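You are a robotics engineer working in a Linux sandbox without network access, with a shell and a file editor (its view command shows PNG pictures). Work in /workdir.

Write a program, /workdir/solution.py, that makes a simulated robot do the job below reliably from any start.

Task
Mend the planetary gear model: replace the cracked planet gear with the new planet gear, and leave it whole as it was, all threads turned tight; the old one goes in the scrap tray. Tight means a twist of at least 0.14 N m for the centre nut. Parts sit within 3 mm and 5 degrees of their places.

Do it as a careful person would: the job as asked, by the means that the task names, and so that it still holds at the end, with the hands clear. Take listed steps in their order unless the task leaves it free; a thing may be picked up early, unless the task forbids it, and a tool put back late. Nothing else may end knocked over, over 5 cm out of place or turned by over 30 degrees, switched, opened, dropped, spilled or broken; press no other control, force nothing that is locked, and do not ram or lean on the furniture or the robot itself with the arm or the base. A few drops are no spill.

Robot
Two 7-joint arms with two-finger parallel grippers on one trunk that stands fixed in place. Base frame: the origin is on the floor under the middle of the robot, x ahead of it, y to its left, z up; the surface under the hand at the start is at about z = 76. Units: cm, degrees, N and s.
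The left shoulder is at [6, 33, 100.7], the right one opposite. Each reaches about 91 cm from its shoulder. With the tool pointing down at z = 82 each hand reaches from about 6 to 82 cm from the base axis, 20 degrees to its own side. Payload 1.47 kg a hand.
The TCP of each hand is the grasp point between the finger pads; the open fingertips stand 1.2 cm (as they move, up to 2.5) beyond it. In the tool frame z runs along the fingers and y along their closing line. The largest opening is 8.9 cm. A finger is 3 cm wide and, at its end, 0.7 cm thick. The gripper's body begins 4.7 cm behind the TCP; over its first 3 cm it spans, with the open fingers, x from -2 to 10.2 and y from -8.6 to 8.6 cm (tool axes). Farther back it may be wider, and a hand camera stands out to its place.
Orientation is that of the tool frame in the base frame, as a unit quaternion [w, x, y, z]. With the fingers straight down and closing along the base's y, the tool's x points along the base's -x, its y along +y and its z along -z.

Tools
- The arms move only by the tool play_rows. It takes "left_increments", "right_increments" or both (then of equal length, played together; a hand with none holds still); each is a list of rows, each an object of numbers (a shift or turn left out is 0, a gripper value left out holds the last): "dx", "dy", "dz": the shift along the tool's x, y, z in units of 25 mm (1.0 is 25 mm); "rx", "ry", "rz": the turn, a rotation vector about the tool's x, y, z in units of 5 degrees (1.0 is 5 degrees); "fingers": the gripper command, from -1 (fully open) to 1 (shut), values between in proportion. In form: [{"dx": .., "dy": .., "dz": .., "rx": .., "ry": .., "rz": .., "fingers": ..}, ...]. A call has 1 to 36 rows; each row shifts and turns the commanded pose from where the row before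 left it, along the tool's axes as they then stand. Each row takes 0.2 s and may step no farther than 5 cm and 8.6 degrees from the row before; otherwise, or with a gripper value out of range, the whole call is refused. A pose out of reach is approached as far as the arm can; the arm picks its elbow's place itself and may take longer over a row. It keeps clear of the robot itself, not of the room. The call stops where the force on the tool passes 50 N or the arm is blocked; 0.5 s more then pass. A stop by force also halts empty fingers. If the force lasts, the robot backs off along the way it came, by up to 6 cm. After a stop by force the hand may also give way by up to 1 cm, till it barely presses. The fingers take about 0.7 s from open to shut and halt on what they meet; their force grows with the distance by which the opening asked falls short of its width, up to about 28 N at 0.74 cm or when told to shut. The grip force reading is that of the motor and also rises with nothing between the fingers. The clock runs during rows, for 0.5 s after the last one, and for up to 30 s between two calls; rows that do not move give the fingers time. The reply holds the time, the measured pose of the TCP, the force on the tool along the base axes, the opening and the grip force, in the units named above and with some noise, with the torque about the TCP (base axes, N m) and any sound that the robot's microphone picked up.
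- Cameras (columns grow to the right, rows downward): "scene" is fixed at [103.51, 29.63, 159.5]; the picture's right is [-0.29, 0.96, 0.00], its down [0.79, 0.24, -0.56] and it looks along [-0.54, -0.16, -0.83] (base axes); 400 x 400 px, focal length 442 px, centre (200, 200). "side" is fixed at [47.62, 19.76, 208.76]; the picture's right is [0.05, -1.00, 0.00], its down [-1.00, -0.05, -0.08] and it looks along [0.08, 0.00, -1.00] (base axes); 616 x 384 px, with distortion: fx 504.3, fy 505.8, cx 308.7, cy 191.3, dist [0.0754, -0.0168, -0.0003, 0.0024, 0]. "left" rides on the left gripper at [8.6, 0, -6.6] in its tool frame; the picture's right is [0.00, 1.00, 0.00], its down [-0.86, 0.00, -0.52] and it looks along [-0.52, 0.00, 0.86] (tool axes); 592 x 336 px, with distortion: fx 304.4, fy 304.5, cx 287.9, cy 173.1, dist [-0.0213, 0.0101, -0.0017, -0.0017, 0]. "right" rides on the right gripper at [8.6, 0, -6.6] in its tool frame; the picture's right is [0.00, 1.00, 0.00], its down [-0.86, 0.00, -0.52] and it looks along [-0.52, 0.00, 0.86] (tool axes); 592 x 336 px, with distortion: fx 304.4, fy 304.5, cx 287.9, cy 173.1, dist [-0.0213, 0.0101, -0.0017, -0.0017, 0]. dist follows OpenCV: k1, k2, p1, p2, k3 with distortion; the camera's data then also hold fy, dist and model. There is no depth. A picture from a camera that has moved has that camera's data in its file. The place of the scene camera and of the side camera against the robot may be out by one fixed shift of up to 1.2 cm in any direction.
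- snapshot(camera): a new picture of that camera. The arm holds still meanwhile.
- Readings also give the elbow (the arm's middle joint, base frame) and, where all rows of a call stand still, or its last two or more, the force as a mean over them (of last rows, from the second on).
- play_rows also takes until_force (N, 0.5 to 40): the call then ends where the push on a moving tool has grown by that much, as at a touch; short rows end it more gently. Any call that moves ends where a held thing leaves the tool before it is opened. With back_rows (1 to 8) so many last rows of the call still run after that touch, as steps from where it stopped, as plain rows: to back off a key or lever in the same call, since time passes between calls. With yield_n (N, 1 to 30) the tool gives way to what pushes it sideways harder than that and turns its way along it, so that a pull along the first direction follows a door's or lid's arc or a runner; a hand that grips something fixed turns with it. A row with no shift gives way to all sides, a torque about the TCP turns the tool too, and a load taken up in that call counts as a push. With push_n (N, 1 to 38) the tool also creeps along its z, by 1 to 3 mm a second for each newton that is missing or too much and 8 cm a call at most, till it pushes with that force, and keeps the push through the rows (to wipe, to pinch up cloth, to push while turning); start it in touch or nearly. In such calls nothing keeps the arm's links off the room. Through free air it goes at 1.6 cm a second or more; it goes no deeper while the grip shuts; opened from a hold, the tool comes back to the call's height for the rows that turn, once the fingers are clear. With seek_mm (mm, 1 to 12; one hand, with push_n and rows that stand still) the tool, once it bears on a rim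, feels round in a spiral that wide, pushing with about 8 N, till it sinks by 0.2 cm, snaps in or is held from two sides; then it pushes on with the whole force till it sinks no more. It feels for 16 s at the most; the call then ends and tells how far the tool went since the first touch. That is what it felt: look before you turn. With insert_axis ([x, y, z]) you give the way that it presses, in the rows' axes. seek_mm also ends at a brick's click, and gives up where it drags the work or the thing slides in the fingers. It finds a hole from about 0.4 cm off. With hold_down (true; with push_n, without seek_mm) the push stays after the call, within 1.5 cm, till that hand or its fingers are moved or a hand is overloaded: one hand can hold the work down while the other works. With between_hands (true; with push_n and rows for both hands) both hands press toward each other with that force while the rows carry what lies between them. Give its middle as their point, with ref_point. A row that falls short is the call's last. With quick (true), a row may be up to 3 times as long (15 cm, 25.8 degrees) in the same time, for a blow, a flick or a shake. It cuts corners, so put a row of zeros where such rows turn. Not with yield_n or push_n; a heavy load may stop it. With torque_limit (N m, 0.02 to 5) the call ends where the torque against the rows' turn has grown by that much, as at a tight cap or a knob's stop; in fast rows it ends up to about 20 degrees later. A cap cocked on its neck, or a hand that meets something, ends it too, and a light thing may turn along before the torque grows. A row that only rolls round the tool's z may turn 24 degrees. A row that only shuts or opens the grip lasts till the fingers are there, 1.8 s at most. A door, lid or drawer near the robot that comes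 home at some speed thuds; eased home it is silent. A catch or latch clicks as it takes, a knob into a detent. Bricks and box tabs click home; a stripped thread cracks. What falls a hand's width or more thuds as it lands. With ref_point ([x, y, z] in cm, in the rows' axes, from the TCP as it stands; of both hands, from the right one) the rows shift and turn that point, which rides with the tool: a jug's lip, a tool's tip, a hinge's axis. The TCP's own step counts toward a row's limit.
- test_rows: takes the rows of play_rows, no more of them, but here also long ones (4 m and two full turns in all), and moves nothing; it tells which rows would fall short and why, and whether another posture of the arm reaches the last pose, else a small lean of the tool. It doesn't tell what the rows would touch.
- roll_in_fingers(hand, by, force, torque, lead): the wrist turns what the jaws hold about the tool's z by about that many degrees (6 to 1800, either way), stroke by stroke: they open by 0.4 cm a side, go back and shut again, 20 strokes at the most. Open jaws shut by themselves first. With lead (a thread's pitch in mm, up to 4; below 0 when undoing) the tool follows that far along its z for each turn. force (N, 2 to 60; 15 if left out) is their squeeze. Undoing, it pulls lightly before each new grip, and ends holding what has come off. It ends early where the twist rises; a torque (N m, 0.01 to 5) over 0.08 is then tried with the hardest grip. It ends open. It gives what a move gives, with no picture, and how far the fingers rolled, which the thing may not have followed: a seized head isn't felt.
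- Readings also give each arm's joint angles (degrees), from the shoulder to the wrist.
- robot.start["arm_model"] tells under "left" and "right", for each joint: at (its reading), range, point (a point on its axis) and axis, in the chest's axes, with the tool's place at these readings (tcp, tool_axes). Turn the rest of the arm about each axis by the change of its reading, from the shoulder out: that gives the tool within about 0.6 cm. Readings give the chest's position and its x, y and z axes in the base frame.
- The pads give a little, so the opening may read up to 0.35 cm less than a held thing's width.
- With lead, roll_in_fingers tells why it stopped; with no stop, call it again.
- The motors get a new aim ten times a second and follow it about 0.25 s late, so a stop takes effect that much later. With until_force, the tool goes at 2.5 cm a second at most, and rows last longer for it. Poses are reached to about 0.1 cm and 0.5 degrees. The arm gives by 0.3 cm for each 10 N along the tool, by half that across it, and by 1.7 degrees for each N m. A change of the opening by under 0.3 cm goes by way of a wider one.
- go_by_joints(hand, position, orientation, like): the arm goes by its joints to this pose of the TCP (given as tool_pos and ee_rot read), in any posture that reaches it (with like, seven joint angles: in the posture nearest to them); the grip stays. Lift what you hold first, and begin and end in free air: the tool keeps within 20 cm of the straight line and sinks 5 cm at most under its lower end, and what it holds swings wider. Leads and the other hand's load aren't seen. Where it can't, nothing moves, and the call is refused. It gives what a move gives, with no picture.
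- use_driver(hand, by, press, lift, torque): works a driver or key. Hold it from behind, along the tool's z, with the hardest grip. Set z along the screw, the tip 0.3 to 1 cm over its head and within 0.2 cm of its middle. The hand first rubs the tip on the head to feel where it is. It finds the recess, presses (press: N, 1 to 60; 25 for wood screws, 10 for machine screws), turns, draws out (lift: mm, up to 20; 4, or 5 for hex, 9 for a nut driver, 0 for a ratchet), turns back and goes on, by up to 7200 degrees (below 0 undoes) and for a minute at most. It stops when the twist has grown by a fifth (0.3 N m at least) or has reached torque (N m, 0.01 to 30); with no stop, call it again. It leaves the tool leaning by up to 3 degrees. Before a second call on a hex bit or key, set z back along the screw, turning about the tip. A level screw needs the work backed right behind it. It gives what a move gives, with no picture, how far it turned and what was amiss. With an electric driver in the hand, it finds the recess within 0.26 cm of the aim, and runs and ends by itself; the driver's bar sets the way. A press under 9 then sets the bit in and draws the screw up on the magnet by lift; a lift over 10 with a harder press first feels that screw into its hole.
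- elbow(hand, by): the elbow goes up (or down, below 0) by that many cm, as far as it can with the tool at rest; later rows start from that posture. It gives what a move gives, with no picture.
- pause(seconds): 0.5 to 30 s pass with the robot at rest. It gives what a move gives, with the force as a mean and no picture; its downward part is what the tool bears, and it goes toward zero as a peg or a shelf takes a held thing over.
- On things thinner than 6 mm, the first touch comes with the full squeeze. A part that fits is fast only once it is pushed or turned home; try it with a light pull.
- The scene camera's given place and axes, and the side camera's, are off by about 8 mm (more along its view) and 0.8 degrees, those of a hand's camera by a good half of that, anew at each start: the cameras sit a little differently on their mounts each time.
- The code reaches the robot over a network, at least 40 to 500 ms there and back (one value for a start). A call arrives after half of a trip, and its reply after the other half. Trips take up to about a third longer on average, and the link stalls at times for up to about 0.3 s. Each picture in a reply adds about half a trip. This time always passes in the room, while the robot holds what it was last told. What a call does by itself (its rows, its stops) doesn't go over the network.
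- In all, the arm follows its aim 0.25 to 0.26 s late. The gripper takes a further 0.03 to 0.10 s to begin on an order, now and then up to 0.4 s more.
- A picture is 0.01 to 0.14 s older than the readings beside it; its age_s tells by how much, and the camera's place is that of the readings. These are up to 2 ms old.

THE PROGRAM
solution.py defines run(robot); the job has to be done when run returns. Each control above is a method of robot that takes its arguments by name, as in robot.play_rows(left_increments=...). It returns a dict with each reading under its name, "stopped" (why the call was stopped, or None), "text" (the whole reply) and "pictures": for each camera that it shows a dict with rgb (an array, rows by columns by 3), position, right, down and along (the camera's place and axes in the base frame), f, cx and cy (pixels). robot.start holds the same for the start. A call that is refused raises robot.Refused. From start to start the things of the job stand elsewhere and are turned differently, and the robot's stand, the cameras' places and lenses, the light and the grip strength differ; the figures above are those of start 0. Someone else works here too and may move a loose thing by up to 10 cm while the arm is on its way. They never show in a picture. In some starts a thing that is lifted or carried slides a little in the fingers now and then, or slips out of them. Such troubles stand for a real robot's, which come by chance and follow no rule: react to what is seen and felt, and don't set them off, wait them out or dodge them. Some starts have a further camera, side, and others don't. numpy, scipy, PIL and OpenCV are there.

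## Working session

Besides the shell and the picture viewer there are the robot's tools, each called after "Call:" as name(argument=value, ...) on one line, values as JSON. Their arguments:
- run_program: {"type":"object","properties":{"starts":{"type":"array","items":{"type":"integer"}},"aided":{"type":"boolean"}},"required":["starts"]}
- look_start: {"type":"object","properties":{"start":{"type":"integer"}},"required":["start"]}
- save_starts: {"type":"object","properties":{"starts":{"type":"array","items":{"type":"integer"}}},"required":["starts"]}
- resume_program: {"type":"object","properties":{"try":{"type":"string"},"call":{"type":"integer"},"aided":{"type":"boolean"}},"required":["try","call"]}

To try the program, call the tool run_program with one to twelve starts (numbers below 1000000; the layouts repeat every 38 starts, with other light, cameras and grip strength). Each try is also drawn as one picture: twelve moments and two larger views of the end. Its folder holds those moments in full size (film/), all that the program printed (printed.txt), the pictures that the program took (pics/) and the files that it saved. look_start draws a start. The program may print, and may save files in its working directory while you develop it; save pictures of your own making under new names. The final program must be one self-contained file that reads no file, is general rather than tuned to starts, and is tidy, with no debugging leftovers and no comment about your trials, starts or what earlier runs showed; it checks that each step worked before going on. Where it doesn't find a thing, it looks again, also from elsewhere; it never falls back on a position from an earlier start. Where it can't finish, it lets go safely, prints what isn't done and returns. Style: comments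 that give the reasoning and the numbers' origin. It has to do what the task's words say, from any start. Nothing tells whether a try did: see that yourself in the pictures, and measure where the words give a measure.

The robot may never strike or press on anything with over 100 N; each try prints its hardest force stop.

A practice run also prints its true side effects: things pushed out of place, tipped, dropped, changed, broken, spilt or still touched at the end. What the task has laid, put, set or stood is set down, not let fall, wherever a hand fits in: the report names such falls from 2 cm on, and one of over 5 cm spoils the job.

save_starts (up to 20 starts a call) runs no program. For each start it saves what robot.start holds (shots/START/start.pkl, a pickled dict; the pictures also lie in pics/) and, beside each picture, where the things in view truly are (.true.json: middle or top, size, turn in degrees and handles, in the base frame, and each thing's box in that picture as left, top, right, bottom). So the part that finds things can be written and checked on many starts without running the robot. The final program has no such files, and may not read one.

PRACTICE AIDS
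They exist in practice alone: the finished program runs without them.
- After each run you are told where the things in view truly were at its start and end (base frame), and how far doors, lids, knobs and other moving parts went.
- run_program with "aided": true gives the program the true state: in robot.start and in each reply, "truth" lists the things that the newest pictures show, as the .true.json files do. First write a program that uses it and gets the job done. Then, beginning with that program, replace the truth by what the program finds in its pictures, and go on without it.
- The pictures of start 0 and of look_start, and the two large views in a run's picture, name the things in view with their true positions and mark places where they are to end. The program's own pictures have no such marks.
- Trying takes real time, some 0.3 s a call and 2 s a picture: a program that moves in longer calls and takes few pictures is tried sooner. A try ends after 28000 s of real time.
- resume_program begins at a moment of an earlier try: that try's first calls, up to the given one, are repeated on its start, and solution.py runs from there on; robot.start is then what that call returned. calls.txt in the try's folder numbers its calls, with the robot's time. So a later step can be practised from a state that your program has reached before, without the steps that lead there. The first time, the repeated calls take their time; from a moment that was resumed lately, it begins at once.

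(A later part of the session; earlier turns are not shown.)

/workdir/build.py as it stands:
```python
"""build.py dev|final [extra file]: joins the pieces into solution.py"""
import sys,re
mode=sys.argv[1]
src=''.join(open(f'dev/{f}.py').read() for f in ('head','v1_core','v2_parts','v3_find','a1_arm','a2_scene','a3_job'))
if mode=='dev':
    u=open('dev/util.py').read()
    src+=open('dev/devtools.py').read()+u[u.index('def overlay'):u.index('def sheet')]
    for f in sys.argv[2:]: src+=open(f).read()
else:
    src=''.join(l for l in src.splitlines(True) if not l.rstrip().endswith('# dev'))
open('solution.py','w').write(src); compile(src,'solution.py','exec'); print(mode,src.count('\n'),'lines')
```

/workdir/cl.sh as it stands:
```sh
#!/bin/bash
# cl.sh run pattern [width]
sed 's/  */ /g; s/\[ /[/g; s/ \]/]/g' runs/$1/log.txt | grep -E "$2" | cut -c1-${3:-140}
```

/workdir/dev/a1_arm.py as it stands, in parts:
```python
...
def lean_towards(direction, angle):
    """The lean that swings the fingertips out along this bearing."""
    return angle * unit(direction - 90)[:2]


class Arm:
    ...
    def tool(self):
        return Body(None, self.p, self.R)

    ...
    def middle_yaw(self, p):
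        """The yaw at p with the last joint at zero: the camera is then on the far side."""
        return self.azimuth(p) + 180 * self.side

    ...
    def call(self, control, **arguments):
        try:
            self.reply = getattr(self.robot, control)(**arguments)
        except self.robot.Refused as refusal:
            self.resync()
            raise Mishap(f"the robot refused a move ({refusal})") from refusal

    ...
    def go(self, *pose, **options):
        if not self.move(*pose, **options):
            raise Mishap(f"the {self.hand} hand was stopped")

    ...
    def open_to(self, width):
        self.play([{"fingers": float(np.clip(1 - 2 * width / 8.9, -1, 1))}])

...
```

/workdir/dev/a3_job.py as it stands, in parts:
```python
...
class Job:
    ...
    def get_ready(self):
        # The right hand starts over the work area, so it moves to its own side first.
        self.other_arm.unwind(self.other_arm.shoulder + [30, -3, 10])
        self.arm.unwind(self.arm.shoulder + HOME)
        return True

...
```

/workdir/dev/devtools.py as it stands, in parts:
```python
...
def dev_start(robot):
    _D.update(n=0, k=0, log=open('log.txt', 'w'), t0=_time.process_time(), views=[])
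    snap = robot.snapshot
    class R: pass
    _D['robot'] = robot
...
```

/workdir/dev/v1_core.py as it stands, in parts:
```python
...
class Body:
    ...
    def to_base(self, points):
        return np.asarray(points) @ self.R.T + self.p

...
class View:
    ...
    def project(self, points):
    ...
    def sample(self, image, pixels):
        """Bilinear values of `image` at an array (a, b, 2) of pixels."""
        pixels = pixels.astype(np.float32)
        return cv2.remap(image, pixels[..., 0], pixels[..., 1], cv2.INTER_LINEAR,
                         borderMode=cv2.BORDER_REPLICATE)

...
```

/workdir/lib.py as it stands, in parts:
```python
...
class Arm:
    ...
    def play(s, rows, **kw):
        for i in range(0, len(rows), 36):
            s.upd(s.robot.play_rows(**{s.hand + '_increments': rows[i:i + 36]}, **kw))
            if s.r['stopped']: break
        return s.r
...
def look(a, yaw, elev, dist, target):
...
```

View /workdir/runs/037_start120/map184.png

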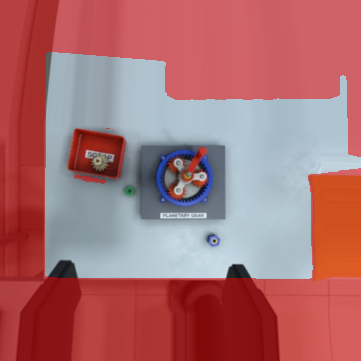

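```bash
cd /workdir; ./cl.sh 037_start122 "." 150 | awk '/===== taking the sun crank/{p=1} p{print}' | grep -vE "  fit|pose cost| fit " | sed 's/ J \[.*//' | head -60; tail -45 runs/037_start122/calls.txt | awk '{printf "%s ", $2}'
```

```text
===== taking the sun crank off t 479.9
 look 34 t 494.0 [53.1 18.7 109.] yaw 163 lean [-7. -24.] w 8.85
 look 35 t 498.7 [61.8 16.2 91.1] yaw 163 lean [0. 0.] w 8.85
 model [61.77 16.02 75.97 -90.2 1.51 -3.47 63.35 1.49] [0.75 0.86 0.46 0.61 0.26 0.72 0.83 0.84 0.87 0.28]
 confirm sun crank [61.77 16.03 82.56] -15.9 tilt 1.4 share 0.79 colour 0.99
 settled 5 [-0.01 0.01 -0.04]
grip [61.77 16.04 85.23] 164 [-0. -0.] w 2.46 2.5 F [0.2 0.4 -0.1]
 look 36 t 522.2 [61.8 16. 85.2] yaw 164 lean [-0. -0.] w 2.5
 grasp [0.04 0.02 2.67] share 0.76 tilt 1.8 off axis [0.04 -0. -0.02]
 free sun crank True [-0.41 -1.44 -0.04]
 park [53.6 -0. 76.] 153 [0. -2.]
 carry 17.0 11 [14 14 10 8 6 6]
DROP sun crank dist 7.4 height 7.1 [57.83 9.85 85.74]
MISHAP taking the sun crank off dropped on purpose
 look 37 t 544.1 [53.2 18.7 108.9] yaw 163 lean [-7. -24.] w 8.89
 changes [[56.1, 9.2, 79.1], [65.4, 17.2, 80.8]] lost at [61.1 8.7 84.1]
 look 38 t 549.5 [52.8 6.9 91.] yaw 35 lean [0. 0.] w 8.89
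 look 39 t 553.8 [59.6 7.5 91.] yaw 155 lean [0. 0.] w 8.89
 look 40 t 558.1 [55.8 13.2 91.] yaw 275 lean [0. 0.] w 8.89
 examined sun crank [56.1 9.2 79.1] [54.01 10.04 78.06] tilt 1 score 0.82
 rescue cost 0
 settled 5 [-0.01 -0.01 0.04]
grip [56.51 9.76 80.64] 35 [-0. 0.] w 6.26 1.61 F [-4.8 5.4 9.1]
 park [53.6 -0. 76.] 205 [0. -0.]
 carry 11.0 171 [8 6 6 6 6 6 4 4]
MISHAP taking the sun crank off the left hand was stopped
 park [53.6 -0. 76.] 205 [0. -0.]
 carry 11.0 171 [8 6 6 6 6 6 4 4]
MISHAP taking the sun crank off the left hand was stopped
 park [53.6 -0. 76.] 205 [0. -0.]
 carry 11.0 171 [8 6 6 6 6 6 4 4]
MISHAP taking the sun crank off the left hand was stopped
 park [53.6 -0. 76.] 205 [0. -0.]
 carry 11.0 171 [8 6 6 6 6 6 4 4]
MISHAP taking the sun crank off the left hand was stopped
 park [53.6 -0. 76.] 205 [0. -0.]
 carry 11.0 171 [8 6 6 6 6 6 4 4]
MISHAP taking the sun crank off the left hand was stopped
 park [53.6 -0. 76.] 205 [0. -0.]
 carry 11.0 171 [8 6 6 6 6 6 4 4]
MISHAP taking the sun crank off the left hand was stopped
 park [53.6 -0. 76.] 205 [0. -0.]
 carry 11.0 171 [8 6 6 6 6 6 4 4]
MISHAP taking the sun crank off the left hand was stopped
 park [53.6 -0. 76.] 205 [0. -0.]
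 carry 2.0 36 [4 4]
MISHAP taking the sun crank off the left hand was stopped
 park [53.6 -0. 76.] 205 [0. -0.]
 carry 2.0 36 [4 4]
MISHAP taking the sun crank off the left hand was stopped
 park [53.6 -0. 76.] 205 [0. -0.]
 carry 2.0 36 [4 4]
MISHAP taking the sun crank off the left hand was stopped
 park [53.6 -0. 76.] 205 [0. -0.]
 carry 2.0 37 [4 4]
MISHAP taking the sun crank off the left hand was stopped
 park [53.6 -0. 76.] 205 [0. -0.]
 carry 2.0 37 [4 4]
END t 660.8 cpu 150 pictures 40
549.5 549.7 553.8 554.0 558.1 558.3 589.8 604.0 605.1 606.8 609.7 610.7 611.8 612.9 613.9 615.0 616.1 617.5 619.2 620.5 621.9 623.2 624.7 626.0 627.5 628.8 630.4 631.7 633.2 634.5 641.6 642.9 644.4 645.6 647.2 648.4 650.0 651.3 652.8 654.0 655.7 656.8 657.9 659.8 660.8 
```

```bash
cd /workdir; ./cl.sh 037_start121 "." 150 | awk '/===== taking the sun crank/{p=1} p{print}' | grep -vE "  fit|pose cost| fit |look" | head -40;  ls runs/037_start122 | tail -22 | tr '\n' ' '
```

```text
===== taking the sun crank off t 507.8
 model [61.79 16. 75.96 -90.21 -0.05 -0.29 59.44 1.96] [0.7 0.98 0.75 0.75 0.75 0.74 0.87 0.87 0.86 0.61]
 confirm sun crank [61.8 16.01 82.51] -30.9 tilt 1.4 share 0.7 colour 0.98
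 settled 5 [-0.07 0.04 0.07]
grip [61.73 16.05 85.28] 149 [-0. -0.] w 2.46 2.48 F [0. -0.1 0.]
 grasp [0.06 -0.01 2.77] share 0.82 tilt 2.5 off axis [-0.03 -0.03 0.02]
 free sun crank True [-0.91 -1.26 0.04]
 park [46.8 16.5 76.] 149 [-2. -1.]
 carry 17.0 1 [14 14 10 8 8 6]
DROP sun crank dist 5.6 height 8.1 [56. 15.7 86.85]
MISHAP taking the sun crank off dropped on purpose
 changes [[57.6, 15.1, 79.7], [65.2, 16.6, 80.8]] lost at [59. 13.9 85.1]
 examined sun crank [57.6 15.1 79.7] [55.75 16.38 79.93] tilt 2 score 0.74
 rescue cost 2
 settled 5 [-0.08 0.01 0.04]
grip [57.96 15.18 82.46] 15 [-0. 0.] w 6.21 4.23 F [-2.6 1.2 4.4]
 park [46.8 16.5 76.] 188 [0. -0.]
 carry 11.0 173 [10 10 8 8 8 7 7 7 4]
MISHAP taking the sun crank off the left hand was stopped
 park [46.8 16.5 76.] 188 [0. -0.]
 carry 10.0 165 [10 8 8 8 8 7 7 5]
MISHAP taking the sun crank off the left hand was stopped
 park [46.8 16.5 76.] 188 [0. -0.]
 carry 10.0 157 [10 8 8 8 8 7 7 4]
MISHAP taking the sun crank off the left hand was stopped
 park [46.8 16.5 76.] 188 [0. -0.]
 carry 10.0 150 [8 8 8 8 7 7 7 4]
MISHAP taking the sun crank off the left hand was stopped
 park [46.8 16.5 76.] 188 [0. -0.]
 carry 10.0 150 [8 8 8 8 7 7 7 4]
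MISHAP taking the sun crank off the left hand was stopped
 park [46.8 16.5 76.] 188 [0. -0.]
 carry 10.0 150 [8 8 8 7 6 7 5]
MISHAP taking the sun crank off the left hand was stopped
 park [46.8 16.5 76.] 188 [0. -0.]
 carry 10.0 150 [8 8 8 7 6 7 5]
MISHAP taking the sun crank off the left hand was stopped
 park [46.8 16.5 76.] 188 [0. -0.]
 carry 10.0 150 [8 8 8 7 6 7 5]
MISHAP taking the sun crank off the left hand was stopped
o020_14_fallen_centre_nut.jpg o021_15_in_hand.jpg o021_16_grasp_centre_nut.jpg o022_17_centre_nut.jpg o024_18_crank_collar.jpg o025_19_in_hand.jpg o025_20_grasp_crank_collar.jpg o027_21_fallen_crank_collar.jpg o028_22_fallen_crank_collar.jpg o029_23_fallen_crank_collar.jpg o031_24_fallen_crank_collar.jpg o032_25_fallen_crank_collar.jpg o033_26_fallen_crank_collar.jpg o035_27_sun_crank.jpg o036_28_in_hand.jpg o036_29_grasp_sun_crank.jpg o038_30_fallen_sun_crank.jpg o039_31_fallen_sun_crank.jpg o040_32_fallen_sun_crank.jpg printed.txt solution.py views.pkl 
```

```bash
cd /workdir; for p in 023 025 026 027 031 035 036; do n=$(ls -d runs/${p}_* | wc -l); echo "$p: $n runs"; cat runs/${p}_*/log.txt | grep MISHAP | sed 's/MISHAP //' | sort | uniq -c; done; echo; ./cl.sh 037_start119 "." 170 | awk '/===== taking the centre nut/{p=1} /DROP/{p=0} p{print}' | grep -vE "pose cost|settled" | sed 's/ J \[.*//' | head -50
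```

```text
023: 8 runs
      1 putting the new planet gear on the fingers missed the new planet gear
      1 putting the new planet gear on the new planet gear has slid in the fingers
      2 putting the new planet gear on the new planet gear needs another grip
      1 putting the sun crank on the sun crank does not go on
      2 scrapping the cracked gear the scrap tray is not where it was
      2 screwing the nut on the centre nut has slid in the fingers
      1 taking the crank collar off the model has been moved
025: 8 runs
      1 putting the new planet gear on the fingers missed the new planet gear
      1 putting the new planet gear on the left hand was stopped
      1 putting the spider on the fingers missed the spider
      1 putting the spider on the spider has slid in the fingers
     11 putting the sun crank on the left hand was stopped
026: 10 runs
      1 putting the new planet gear on the fingers missed the new planet gear
      1 putting the new planet gear on the new planet gear has slid in the fingers
      2 putting the spider on the fingers missed the spider
      1 screwing the nut on the centre nut has slid in the fingers
      1 screwing the nut on the fingers missed the centre nut
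027: 9 runs
      1 putting the new planet gear on the fingers missed the new planet gear
      1 putting the new planet gear on the left hand was stopped
      1 putting the spider on the spider has slid in the fingers
      3 putting the sun crank on the sun crank does not go on
      1 screwing the nut on the fingers missed the centre nut
031: 4 runs
      1 putting the new planet gear on the fingers missed the new planet gear
      2 putting the new planet gear on the new planet gear needs another grip
      1 putting the spider on the fingers missed the spider
      1 putting the spider on the spider has slid in the fingers
      1 putting the sun crank on the left hand was stopped
      2 screwing the nut on the centre nut has slid in the fingers
      1 taking the spider off the part has left the fingers
035: 8 runs
      1 screwing the nut on the centre nut has slid in the fingers
      1 screwing the nut on the fingers missed the centre nut
      1 screwing the nut on the left hand was stopped
      8 screwing the nut on the nut's thread does not catch
      2 taking the sun crank off the sun crank binds on its shaft
036: 12 runs
      1 putting the new planet gear on the new planet gear needs another grip
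      2 screwing the nut on the centre nut has slid in the fingers

===== taking the centre nut off t 105.2
 look 14 t 110.0 [58.1 18.4 109.] yaw 164 lean [-7. -24.] w 8.89
 look 15 t 113.8 [66.6 15.8 91.1] yaw 164 lean [0. 0.] w 8.89
 model [66.8 16. 76.03 -89.76 -0.13 0.02 59.05 1.28] [0.76 0.92 0.67 0.92 0.33 0.73 0.4 0.92 0.83 0.67 1. 0.73]
 confirm centre nut [66.8 16. 85.02] -88.5 tilt 0.7 share 0.84 colour 0.83
grip [66.8 15.99 87.73] 32 [-0. 0.] w 2.6 2.6 F [0.5 0.2 -0.4]
 turned 32 72 w 2.6 F [-3.1 -0.2 6.] M -0.06 dp [0.01 0. 0.02]
 turned 72 324 w 2.6 F [-3.2 2.5 5.8] M -0.02 dp [0. -0.01 0.09]
 turned 24 324 w 2.61 F [-3.4 2.2 8.3] M -0.01 dp [-0.03 0. 0.09]
 turned 24 324 w 2.61 F [-3.3 1.3 4.] M -0.03 dp [-0. 0.01 0.05]
 turned 24 324 w 2.6 F [-3.4 1.6 5.8] M -0.03 dp [-0.02 0.03 0.12]
 turned 24 324 w 2.62 F [-4.9 0.6 6.4] M -0.03 dp [-0.04 0.03 0.16]
 pull False
 turned 24 324 w 2.64 F [-4.9 0.9 7.2] M -0.03 dp [0.02 -0.02 0.14]
 pull False
 turned 24 324 w 2.59 F [-2.4 0.8 6.1] M -0.02 dp [0.03 -0.01 0.07]
 pull False
 turned 24 324 w 2.6 F [-1.5 -0.8 5.2] M 0.0 dp [-0. -0.01 0.02]
 pull True
 look 16 t 272.4 [66.8 16. 88.5] yaw 324 lean [0. 0.] w 2.6
 grasp [0.05 -0.01 2.7] share 0.84 tilt 1.4 off axis [0.08 -0.04 -0.84]
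MISHAP taking the centre nut off the centre nut does not come off
 free centre nut True [0.85 1.21 0.06]
 park [60.8 31.2 76.] 327 [-0. -1.]
 carry 15.0 4 [14 14 9 8 6 4]
```

```bash
cd /workdir; ./cl.sh 037_start118 "." 150 | awk '/===== screwing/{p=1} p{print}' | grep -vE "pose cost|settled| fit |look" | awk '/twist/{printf "%s ",$3; t=1; next}{if(t)print ""; t=0; print}' | cut -c1-170 | head -75
```

```text
===== screwing the nut on t 2001.5
 confirm centre nut [62.3 32.7 75.99] 23.1 tilt 0.0 share 0.76 colour 0.8
 rescue cost 8
grip [62.34 33.24 78.61] 95 [-0. -0.] w 2.79 2.72 F [-0.7 -0.5 -0.4]
 park [55.5 6.3 76.] 212 [0. -0.]
 carry 28.0 117 [11 11 8 8 8 8 8 7 7 6]
 touch 0.02
 straighten [59.2 24. -35.5 100. 15.7 61.2 49.7]
 changes [[55.6, 6.0, 77.0]] lost at [55.5 6.1 76.6]
 examined centre nut [55.6 6. 77.] [55.5 6.2 75.97] tilt 1 score 0.83
grip [55.55 6.21 78.72] 264 [0. -0.] w 2.6 2.65 F [-0.5 0.5 0.3]
 grasp [-0.05 0. 2.73] share 0.78 tilt 0.0 off axis 
 carry 19.0 61 [4 6 7 8 10 14 14]
DROP centre nut dist 12.9 height 3.9 [59.15 11.01 82.61]
MISHAP screwing the nut on dropped on purpose
 changes [[58.7, 4.1, 77.0]] lost at [59.2 10.9 80.5]
 examined centre nut [58.7 4.1 77.] [58.53 4.08 77.33] tilt 178 score 0.74
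grip [58.59 4.08 78.71] 285 [0. 0.] w 2.6 2.59 F [-0.4 -0.4 0.2]
 grasp [0.04 -0.03 2.72] share 0.61 tilt 0.0 off axis 
 carry 19.0 16 [4 7 7 8 10 14 14]
 slide px 0.83 share 0.71 w 2.59
 model [66.78 21.24 75.99 -89.63 -0.55 0.68 55.19 -2.6] [0.82 0.92 0.72 0.79 0.43 0.53 0.6 0.67 0.87 0.66 0.82]
 stage centre nut 0 [0. 0. 0.] short -0.01 off(tool) [0.01 -0.07] F [0.1 0.2 -0.1]
 turned 270 180 w 2.59 F [0.1 1.3 0.7] M 0.03 dp [-0.06 0.03 -0.55]
 pull True
 turned 180 90 w 2.59 F [-2.8 3.9 5.1] M -0.02 dp [-0. 0.02 -0.25]
 pull True
 turned 90 9 w 2.59 F [-4.9 2.9 5.5] M 0.02 dp [0.05 -0.03 -0.04]
 pull False
 turned 309 69 w 2.61 F [-2.7 -0.3 6.3] M 0.02 dp [0.03 -0.06 -0.06]
 turned 309 69 w 2.67 F [-2.7 0.9 7.2] M -0.01 dp [0.11 0.07 -0.01]
 turned 309 69 w 2.65 F [-2.5 0.5 6.1] M 0.02 dp [0.1 0.1 -0.05]
 turned 309 69 w 2.63 F [-0.6 0.6 8.] M 0.04 dp [0.06 0.16 -0.04]
 turned 309 69 w 2.61 F [-1.3 3.8 7.6] M 0.01 dp [0.06 0.31 0.02]
 turned 309 69 w 2.6 F [-4.8 4. 10.1] M 0.03 dp [0.01 0.21 0.08]
 turned 309 69 w 2.59 F [-4.5 3.1 7.3] M 0.01 dp [0.08 0.22 -0.08]
 turned 309 69 w 2.57 F [-3.4 2.6 7.5] M 0.01 dp [0.05 0.18 -0.01]
 turned 309 69 w 2.6 F [-2.9 3. 7.] M 0.02 dp [0.03 0.17 0.01]
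 turned 309 69 w 2.6 F [-4.3 1.9 7.3] M 0.03 dp [0.05 0.18 -0.05]
 turned 309 69 w 2.62 F [-1.5 2.3 7.4] M 0.03 dp [0.05 0.17 -0.04]
 turned 309 69 w 2.6 F [-4.9 4.1 7.2] M 0.02 dp [0.07 0.13 0.04]
 turned 309 69 w 2.59 F [-3.7 1.8 6.6] M 0.0 dp [0.02 0.07 -0.01]
 turned 309 69 w 2.6 F [-3.5 2.5 10.2] M 0.01 dp [0.09 0.16 0.12]
 turned 309 69 w 2.6 F [-3.9 2.1 7.7] M 0.02 dp [0.06 0.09 0.02]
 turned 309 69 w 2.61 F [-1.7 0.5 6.8] M 0.02 dp [0.04 0.02 -0.07]
MISHAP screwing the nut on the nut does not come tight
 model [66.76 21.04 75.99 -89.99 -0.52 0.93 55.3 -2.63] [0.68 0.7 0.26 0.28 0.41 0.49 0.2 0.33 0.3 0.37 0.82]
 model [66.77 21.04 75.99 -89.97 -18.2 33.06 -24.79 -2.66] [0.7 0.72 0.63 0.57 0.57 0.83 0.27 0.73 0.93 0.34 0.82]
 confirm centre nut [66.77 21.03 84.7] -53.2 tilt 1.4 share 0.66 colour 0.81
grip [66.81 21.03 87.44] 67 [-0. 0.] w 2.6 2.63 F [-0.9 0.3 1.2]
 turned 67 107 w 2.63 F [-3.6 -0.2 7.9] M 0.0 dp [0.04 0.01 0.03]
 turned 107 329 w 2.63 F [-2.9 -0.6 6.8] M 0.02 dp [0.04 0.02 0.01]
 turned 29 329 w 2.65 F [-1.7 0.4 7.9] M 0.01 dp [0.05 0.03 0.09]
 turned 29 329 w 2.64 F [0.3 0.8 5.] M -0.02 dp [0.06 -0.02 0.06]
 turned 29 329 w 2.65 F [-1.8 -0.8 5.1] M 0.0 dp [0.07 0.03 0.04]
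 turned 29 329 w 2.61 F [-0.1 -0.9 3.6] M 0.03 dp [0.04 0.01 -0.01]
 turned 29 329 w 2.59 F [-1.1 -0.6 6.2] M 0.03 dp [0.07 0.04 0.02]
 turned 29 329 w 2.59 F [-1.8 -0.1 5.8] M -0.02 dp [0.03 0.03 0.03]
 pull True
 grasp [0.1 -0.05 2.7] share 0.31 tilt 1.3 off axis [0.08 -0.08 -0.66]
 free centre nut False [0.04 0.1 0.04]
MISHAP screwing the nut on the centre nut binds on its shaft
 straighten [50. 47.2 -59.2 79.8 40.7 75.8 136.6]
 model [66.81 21.05 75.99 -89.89 -16.5 29.65 -18.24 -2.56] [0.72 0.75 0.63 0.83 0.3 0.8 0. 0.8 0.94 0.34 0.74]
 confirm centre nut [66.81 21.04 84.91] -83.7 tilt 1.7 share 0.64 colour 0.8
grip [66.79 21.02 87.64] 36 [-0. 0.] w 2.6 2.69 F [0.2 -0.6 0.]
 turned 36 76 w 2.69 F [-0.3 0.2 5.1] M 0.01 dp [-0.02 -0.02 -0.14]
 turned 76 329 w 2.69 F [-0.8 0.4 2.8] M -0.02 dp [0. 0.02 -0.14]
 turned 29 329 w 2.68 F [-0.6 0.6 5.2] M 0.0 dp [0.04 0.03 0.01]
 turned 29 329 w 2.67 F [0.1 0.2 4.] M -0.02 dp [0.07 -0.02 -0.02]
 turned 29 329 w 2.64 F [-2.3 -0.2 5.8] M -0.01 dp [0.04 0.05 -0.03]
 turned 29 329 w 2.66 F [-3.3 0.5 5.8] M -0.04 dp [0.08 0.01 0.06]
 pull True
 grasp [-0.03 -0.06 2.7] share 0.26 tilt 1.8 off axis [-0.09 -0.03 -0.62]
 free centre nut False [0.1 0.07 0.05]
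```

```bash
cd /workdir; f() { echo "#### $1"; ./cl.sh 037_start$1 "." 130 | awk -v a="===== $2" 'index($0,"=====")==1{p=0} index($0,a)==1{p=1} p{print}' | awk '/DROP/{p=1} p{print}' | grep -vE "pose cost|settled| fit |look|sighting|straighten|model \[" | sed 's/MISHAP.* the left hand was stopped/ M stopped/' | head -$3; }; f 112 "taking the spider" 24; f 123 "putting the sun crank" 30; f 115 "taking the crank collar" 12; f 119 "taking the crank collar" 14; f 116 screwing 8
```

```text
#### 112
DROP spider dist 3.8 height 11.3 [61.73 17.25 89.6]
MISHAP taking the spider off dropped on purpose
 changes [[61.8, 21.0, 83.6], [35.2, 1.9, 77.0], [46.4, 48.9, 77.0], [39.0, 42.9, 77.0]] lost at [61.9 18.6 87.7]
 examined spider [61.8 21. 83.6] [64.76 21.47 85.99] tilt 134 score 0.0
 examined spider [35.2 1.9 77.] [37.36 5.04 76.56] tilt 75 score 0.0
 examined spider [39. 42.9 77.] [35.99 40.51 79.42] tilt 89 score 0.0
 examined spider [46.4 48.9 77.] [50.07 51.68 79.83] tilt 50 score 0.0
 examined spider [61.9 18.6 87.7] [61.85 18.96 81.39] tilt 90 score 0.76
 rescue cost 28
grip [62.15 19.75 83.39] 76 [24. -6.] w 7.54 3.08 F [-4.6 1.1 11.5]
 park [64.8 3.2 76.] 213 [27. -42.]
 carry 18.0 172 [15 13 11 9 8 6 5 4]
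 M stopped
 park [64.8 3.2 76.] 213 [27. -42.]
 carry 18.0 170 [15 13 10 9 8 5 5 4]
 M stopped
 park [64.8 3.2 76.] 213 [27. -42.]
 carry 17.0 166 [15 13 10 9 7 5 5 4]
 M stopped
 park [64.8 3.2 76.] 213 [27. -42.]
 carry 17.0 164 [14 13 10 9 7 5 5 4]
 M stopped
 park [64.8 3.2 76.] 213 [27. -42.]
 carry 17.0 164 [14 13 10 9 7 5 5 4]
#### 123
DROP sun crank dist 1.9 height 11.4 [64.87 16.67 90.08]
MISHAP putting the sun crank on dropped on purpose
 in mesh 0.72
 in mesh 0.84
 in mesh 0.7
 raised? [-0. -0. 0.88] 0.63
 changes [[71.8, 34.6, 77.0]] lost at [67.6 14.7 88.4]
 examined sun crank [71.8 34.6 77.] [70.34 37.33 77.74] tilt 94 score 0.0
 examined sun crank [67.6 14.7 88.4] [70.72 16.39 80.11] tilt 101 score 0.0
 confirm sun crank [59.8 38.66 76.43] -58.0 tilt 0.0 share 0.26 colour 1.0
 confirm sun crank [66.64 41.85 76.43] -167.3 tilt 0.0 share 0.26 colour 0.65
 confirm sun crank [70.54 32.76 76.43] -143.3 tilt 0.0 share 0.22 colour 0.89
 confirm sun crank [62.32 32.8 76.43] 110.6 tilt 0.0 share 0.1 colour 0.94
 confirm sun crank [66.34 42.59 76.43] -159.8 tilt 0.0 share 0.4 colour 0.46
 confirm sun crank [70.56 32.53 76.43] -153.1 tilt 0.0 share 0.26 colour 1.0
 confirm sun crank [62.43 38.24 76.43] 28.0 tilt 0.0 share 0.29 colour 1.0
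 confirm sun crank [79.91 13.21 76.03] 165.7 tilt 0.0 share 0.39 colour 0.74
 confirm sun crank [74.63 13.84 78.13] -3.5 tilt 0.0 share 0.33 colour 0.82
 confirm sun crank [63.39 29.64 76.43] 114.3 tilt 0.0 share 0.4 colour 0.91
 confirm sun crank [59.69 38.57 76.43] -69.5 tilt 0.0 share 0.4 colour 0.89
 confirm sun crank [69.63 32.92 76.43] -144.9 tilt 0.0 share 0.23 colour 1.0
 confirm sun crank [68.29 39.37 76.43] -61.9 tilt 0.0 share 0.12 colour 1.0
 confirm sun crank [79.93 13.31 76.03] 166.1 tilt 0.0 share 0.39 colour 0.74
 confirm sun crank [74.68 13.87 78.13] -3.8 tilt 0.0 share 0.32 colour 0.83
 confirm sun crank [66.68 42.25 76.43] -161.6 tilt 0.0 share 0.42 colour 0.65
 confirm sun crank [70.67 32.48 76.43] -153.7 tilt 0.0 share 0.3 colour 1.0
 confirm sun crank [62.37 38.35 76.43] 27.1 tilt 0.0 share 0.32 colour 1.0
 confirm sun crank [63.53 29.17 76.43] 114.4 tilt 0.0 share 0.41 colour 0.9
 confirm sun crank [59.66 38.59 76.43] -69.9 tilt 0.0 share 0.36 colour 0.89
 confirm sun crank [67.05 42.3 76.43] -164.0 tilt 0.0 share 0.45 colour 0.59
#### 115
DROP crank collar dist 1.5 height 11.3 [71.35 14.5 90.06]
MISHAP taking the crank collar off dropped on purpose
 changes [] lost at [71.3 14.5 87.7]
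 examined crank collar [71.3 14.5 87.7] [74.25 18.07 81.93] tilt 73 score 0.0
 confirm crank collar [69.76 -16.59 76.06] 7.3 tilt 0.0 share 0.5 colour 0.44
 confirm crank collar [69.71 -16.62 76.06] 7.2 tilt 0.0 share 0.55 colour 0.43
END t 492.4 cpu 78 pictures 40
#### 119
DROP crank collar dist 4.1 height 11.2 [63.48 13.12 89.87]
MISHAP taking the crank collar off dropped on purpose
 changes [[64.7, 14.6, 79.7]] lost at [63.5 13.1 87.6]
 examined crank collar [64.7 14.6 79.7] [64.03 14.63 80.31] tilt 97 score 0.63
 examined crank collar [63.5 13.1 87.6] [64.13 14.68 80.16] tilt 95 score 0.86
 rescue cost 793
grip [64.93 14.89 85.35] 33 [14. -21.] w 2.41 2.45 F [-0.6 -0.5 2.3]
 park [52.8 8. 76.] 212 [26. -42.]
 carry 19.0 204 [15 12 11 11 9 8 7 7 7 7]
 M stopped
 park [52.8 8. 76.] 212 [26. -42.]
 carry 17.0 184 [11 11 11 10 8 7 7 7 7]
 M stopped
 park [52.8 8. 76.] 212 [26. -42.]
#### 116
DROP centre nut dist 7.6 height 5.7 [54.35 26.45 84.37]
MISHAP screwing the nut on dropped on purpose
 changes [] lost at [54.3 26.4 82.3]
 examined centre nut [54.3 26.4 82.3] [56.06 25.68 78.68] tilt 72 score 0.0
 confirm centre nut [67.24 22.32 78.11] 7.3 tilt 0.0 share 0.22 colour 0.56
 confirm centre nut [67.2 22.29 78.11] 6.9 tilt 0.0 share 0.26 colour 0.55
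 confirm centre nut [67.26 22.35 78.11] 6.8 tilt 0.0 share 0.21 colour 0.55
END t 2689.4 cpu 874 pictures 200
```

```bash
cd /workdir; for s in 114 117 118 123 116 120; do echo "## $s"; ./cl.sh 037_start$s "DROP|examined|rescue cost|^grip|MISHAP" 110 | awk '/DROP/{if(bad)printf "%s",buf; buf=""; bad=0} /was stopped/{bad=1; $0=" M stopped"} /on purpose/{next} {buf=buf $0 "\n"} END{}' | sed 's/examined //; s/rescue cost/rc/' | awk '{printf "%s%s", (/DROP|M stopped/?"\n":" |"), $0}' | cut -c1-260 | head -14; echo; done
```

```text
## 114

DROP spider dist 11.4 height 4.7 [61.61 27.41 83.08] | spider [61.9 28.8 77.] [61.76 28.74 78.02] tilt 155 score 0.79 | rc 6 |grip [61.52 28.02 78.51] 85 [-0. 0.] w 7.45 2.94 F [0.3 0.4 -1.]
 M stopped
 M stopped
 M stopped | spider [61.9 32.5 77.] [61.74 32.5 76.96] tilt 180 score 0.65 | spider [61.3 16.5 84.8] [62.13 15.46 87.28] tilt 68 score 0.0 | spider [47.1 45.8 77.] [47.89 49.44 76.53] tilt 127 score 0.0 | spider [42.8 38.8 77.] [38.75 38.16 77.78] tilt 129 sco
DROP spider dist 10.2 height 5.2 [61.19 26.12 83.46] | spider [61.9 30.6 77.] [61.44 28.53 77.93] tilt 157 score 0.73 | rc 14
 M stopped | spider [61.9 30.5 77.] [61.15 28.27 77.02] tilt 23 score 0.74 | rc 15 |grip [62.01 28.27 78.47] 85 [-0. 0.] w 7.05 6.0 F [0.2 0.2 0.3] | spider [62.4 33.5 77.] [62.46 33.52 75.96] tilt 0 score 0.63 | spider [46.9 47.7 77.] [50.01 48.91 77.02] tilt

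## 117

DROP spider dist 11.3 height 5.0 [66.86 9.66 83.33] | spider [66.9 12.9 79.1] [66.82 11.37 78.07] tilt 0 score 0.86
 M stopped
 M stopped
 M stopped
 M stopped
 M stopped
 M stopped |grip [67.91 12.03 80.43] 120 [-0. -0.] w 5.94 5.91 F [0.3 -1.2 0.6] |grip [66.81 17.6 82.63] 90 [-0. 0.] w 1.88 1.87 F [-0.2 0.6 0.2]

## 118

DROP spider dist 5.0 height 7.6 [66.05 16.02 86.01] | spider [66.3 8.4 77.] [65.72 11.36 78.09] tilt 0 score 0.81
 M stopped
 M stopped
 M stopped
 M stopped
 M stopped
 M stopped |grip [65.83 10.24 80.6] 177 [-0. -0.] w 5.94 5.9 F [0. 0.4 2.8] |grip [49.63 16.05 78.73] 223 [0. -0.] w 2.46 2.52 F [0.6 0.6 0.2]

## 123

DROP spider dist 6.6 height 9.6 [66.46 9.77 87.97] | spider [66.2 7.7 79.1] [65.96 6.54 78.15] tilt 0 score 0.86
 M stopped
 M stopped
 M stopped |grip [65.81 5.33 80.53] 174 [-0. -0.] w 5.94 5.91 F [1. 0.5 2.1] |grip [66.81 12.96 82.66] 90 [-0. -0.] w 1.88 1.87 F [-0.6 0.4 -0.1]

## 116

DROP sun crank dist 1.5 height 11.2 [60.73 24.64 89.89] | sun crank [64.4 24.3 79.7] [61.67 23.41 83.03] tilt 49 score 0.72 | rc 39
 M stopped | sun crank [64.4 25.6 79.7] [61.78 23.47 83.02] tilt 48 score 0.71 | rc 44 |grip [64.8 23.43 83.12] 142 [-15. -20.] w 6.53 3.23 F [0.8 -5.7 4.] | sun crank [59.7 6.2 77.] [57.77 4.98 76.02] tilt 0 score 0.9 |MISHAP taking the spider off the model h
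DROP cracked planet gear dist 12.4 height 4.1 [72.21 34.16 83.83] | cracked planet gear [71.7 32.5 77.] [72.44 32.44 78.3] tilt 96 score 0.61 | cracked planet gear [62.2 25.9 79.7] [59.9 25.79 78.18] tilt 8 score 0.0 | cracked planet gear [72.1 34.2 80.9] [72.
 M stopped | cracked planet gear [71.7 32.5 77.] [72.29 32.51 78.13] tilt 90 score 0.67 | cracked planet gear [62.1 25.9 79.7] [61.78 24.3 79.89] tilt 90 score 0.0 | cracked planet gear [71.6 32.5 78.2] [72.33 32.5 78.13] tilt 91 score 0.65 | rc 46
 M stopped | cracked planet gear [71.6 32.5 77.] [72.43 32.41 78.38] tilt 98 score 0.61 | cracked planet gear [62.2 26.3 79.7] [59.4 24.88 79.22] tilt 95 score 0.0 | cracked planet gear [71.5 32.5 78.1] [72.45 32.43 78.36] tilt 99 score 0.62 | rc 66 |grip [71.

## 120

DROP spider dist 10.5 height 5.0 [70.8 15.19 83.39] | spider [71.1 14.5 77.] [70.83 14.01 78.48] tilt 159 score 0.69 | spider [71.7 26.1 84.8] [72.33 26.88 86.72] tilt 30 score 0.0 | spider [44.5 3. 77.] [46.26 1.36 78.18] tilt 90 score 0.0 | spider [50.2 56.1
 M stopped | spider [71. 14.5 77.] [70.84 14.38 77.57] tilt 22 score 0.67 | spider [71.6 26.1 84.8] [68.22 29.5 84.17] tilt 26 score 0.0 | spider [75.8 28.1 79.1] [79.39 29.7 78.74] tilt 119 score 0.0 | spider [45.6 4.3 77.] [46.84 3.15 78.] tilt 94 score 0.0 
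```

```bash
cd /workdir
cat > dev/probe_finger.py <<'E'


def run(robot):
    dev_start(robot)
    job = Job(robot); job.get_ready()
    arm, other, scene = job.arm, job.other_arm, job.scene
    arm.go([44, 6, 118], arm.middle_yaw([44, 6, 118]) , (0, 0))
    arm.go([40, 0, 116], 180, lean_towards(0, 28), rest=2)
    R = np.array([[0, 0, -1.0], [-1.0, 0, 0], [0, 1.0, 0]]).T
    for R in (R, R * [-1, -1, 1]):
        try:
            other.call("go_by_joints", hand="right", position=[52, 0, 100], orientation=np.roll(Rotation.from_matrix(R).as_quat(), 1).tolist()); break
        except Mishap as m: print(m)
    for w in (2.2, 3.5, 7.2):
        other.open_to(w); other.play([{}] * 2); arm.play([{}])
        view = scene.look()
        ys, zs = np.arange(-9, 9, 0.03), np.arange(-9, 4, 0.03)
        up = np.sign(other.R[2, 0])
        pts = np.stack(np.meshgrid([1.5 * up], ys, zs, indexing='ij'), -1)[0].transpose(1, 0, 2)
        im = view.sample(view.rgb, view.project(other.tool.to_base(pts)))[:, :, ::-1].astype(np.uint8).copy()
        im = np.clip(255 * (im / 255.0) ** 0.6, 0, 255).astype(np.uint8)
        for y in range(-9, 9): cv2.line(im, (int((y + 9) / .03), 0), (int((y + 9) / .03), 999), (0, 255, 255) if y else (0, 0, 255), 1)
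        for z in range(-9, 4): cv2.line(im, (0, int((z + 9) / .03)), (999, int((z + 9) / .03)), (0, 255, 255) if z else (0, 0, 255), 1)
        cv2.imwrite('finger%d.png' % (w * 10), im); print(other.width, other.p)
E
python build.py dev dev/probe_finger.py
```

```text
dev 2089 lines
```

Call:
run_program(starts=[0], aided=true)

```text
start 0: the program ran to its end; ended at 24 s after 17 calls; force stops 0; side effects: none; picture: runs/038_start0/film.png
truly, at the start (base frame, cm): planet carrier middle [61.8, 16.0, 80.3], turned -90.0 degrees; sun gear middle [61.8, 16.0, 81.3], turned -90.0 degrees; planet gear middle [60.1, -5.0, 77.2], turned 108.0 degrees; planet gear middle [64.7, 17.7, 80.0], turned -42.0 degrees; planet gear middle [58.9, 17.7, 80.1], turned 174.0 degrees; three-armed spider middle [61.8, 15.1, 81.7], turned -90.0 degrees; sun crank middle [63.8, 14.8, 84.2], turned -30.0 degrees; crank collar middle [61.8, 16.0, 84.3], turned -90.0 degrees; centre nut middle [61.8, 16.0, 85.6], turned -90.0 degrees; cracked planet gear middle [61.8, 12.6, 80.0], turned 102.0 degrees; scrap tray top [75.2, 37.6, 76.4], turned -65.0 degrees; dust cloth middle [51.2, -30.2, 76.1]; planetary gear board middle [61.0, 16.0, 81.0], turned -90.0 degrees
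truly, at the end (base frame, cm): planet carrier middle [61.8, 16.0, 80.3], turned -90.0 degrees; sun gear middle [61.8, 16.0, 81.3], turned -90.0 degrees; planet gear middle [60.1, -5.0, 77.2], turned 108.0 degrees; planet gear middle [64.7, 17.7, 80.0], turned -42.0 degrees; planet gear middle [58.9, 17.7, 80.1], turned 174.0 degrees; three-armed spider middle [61.8, 15.1, 81.7], turned -90.0 degrees; sun crank middle [63.8, 14.8, 84.2], turned -30.0 degrees; crank collar middle [61.8, 16.0, 84.3], turned -90.0 degrees; centre nut middle [61.8, 16.0, 85.6], turned -90.0 degrees; cracked planet gear middle [61.8, 12.6, 80.0], turned 102.0 degrees; scrap tray top [75.2, 37.6, 76.4], turned -65.0 degrees; planetary gear board middle [61.0, 16.0, 81.0], turned -90.0 degrees; dust cloth middle [51.2, -30.2, 76.1]
2.27 [ 52.02   0.03 100.03]
3.51 [ 52.02   0.03 100.03]
7.24 [ 52.02   0.03 100.03]
```

```bash
cd /workdir; python - <<'E'
import cv2,numpy as np
cv2.imwrite('/tmp/f.png',np.hstack([cv2.imread('runs/038_start0/finger%d.png'%w) for w in (35,72)]))
E
```

```text
(no output)
```

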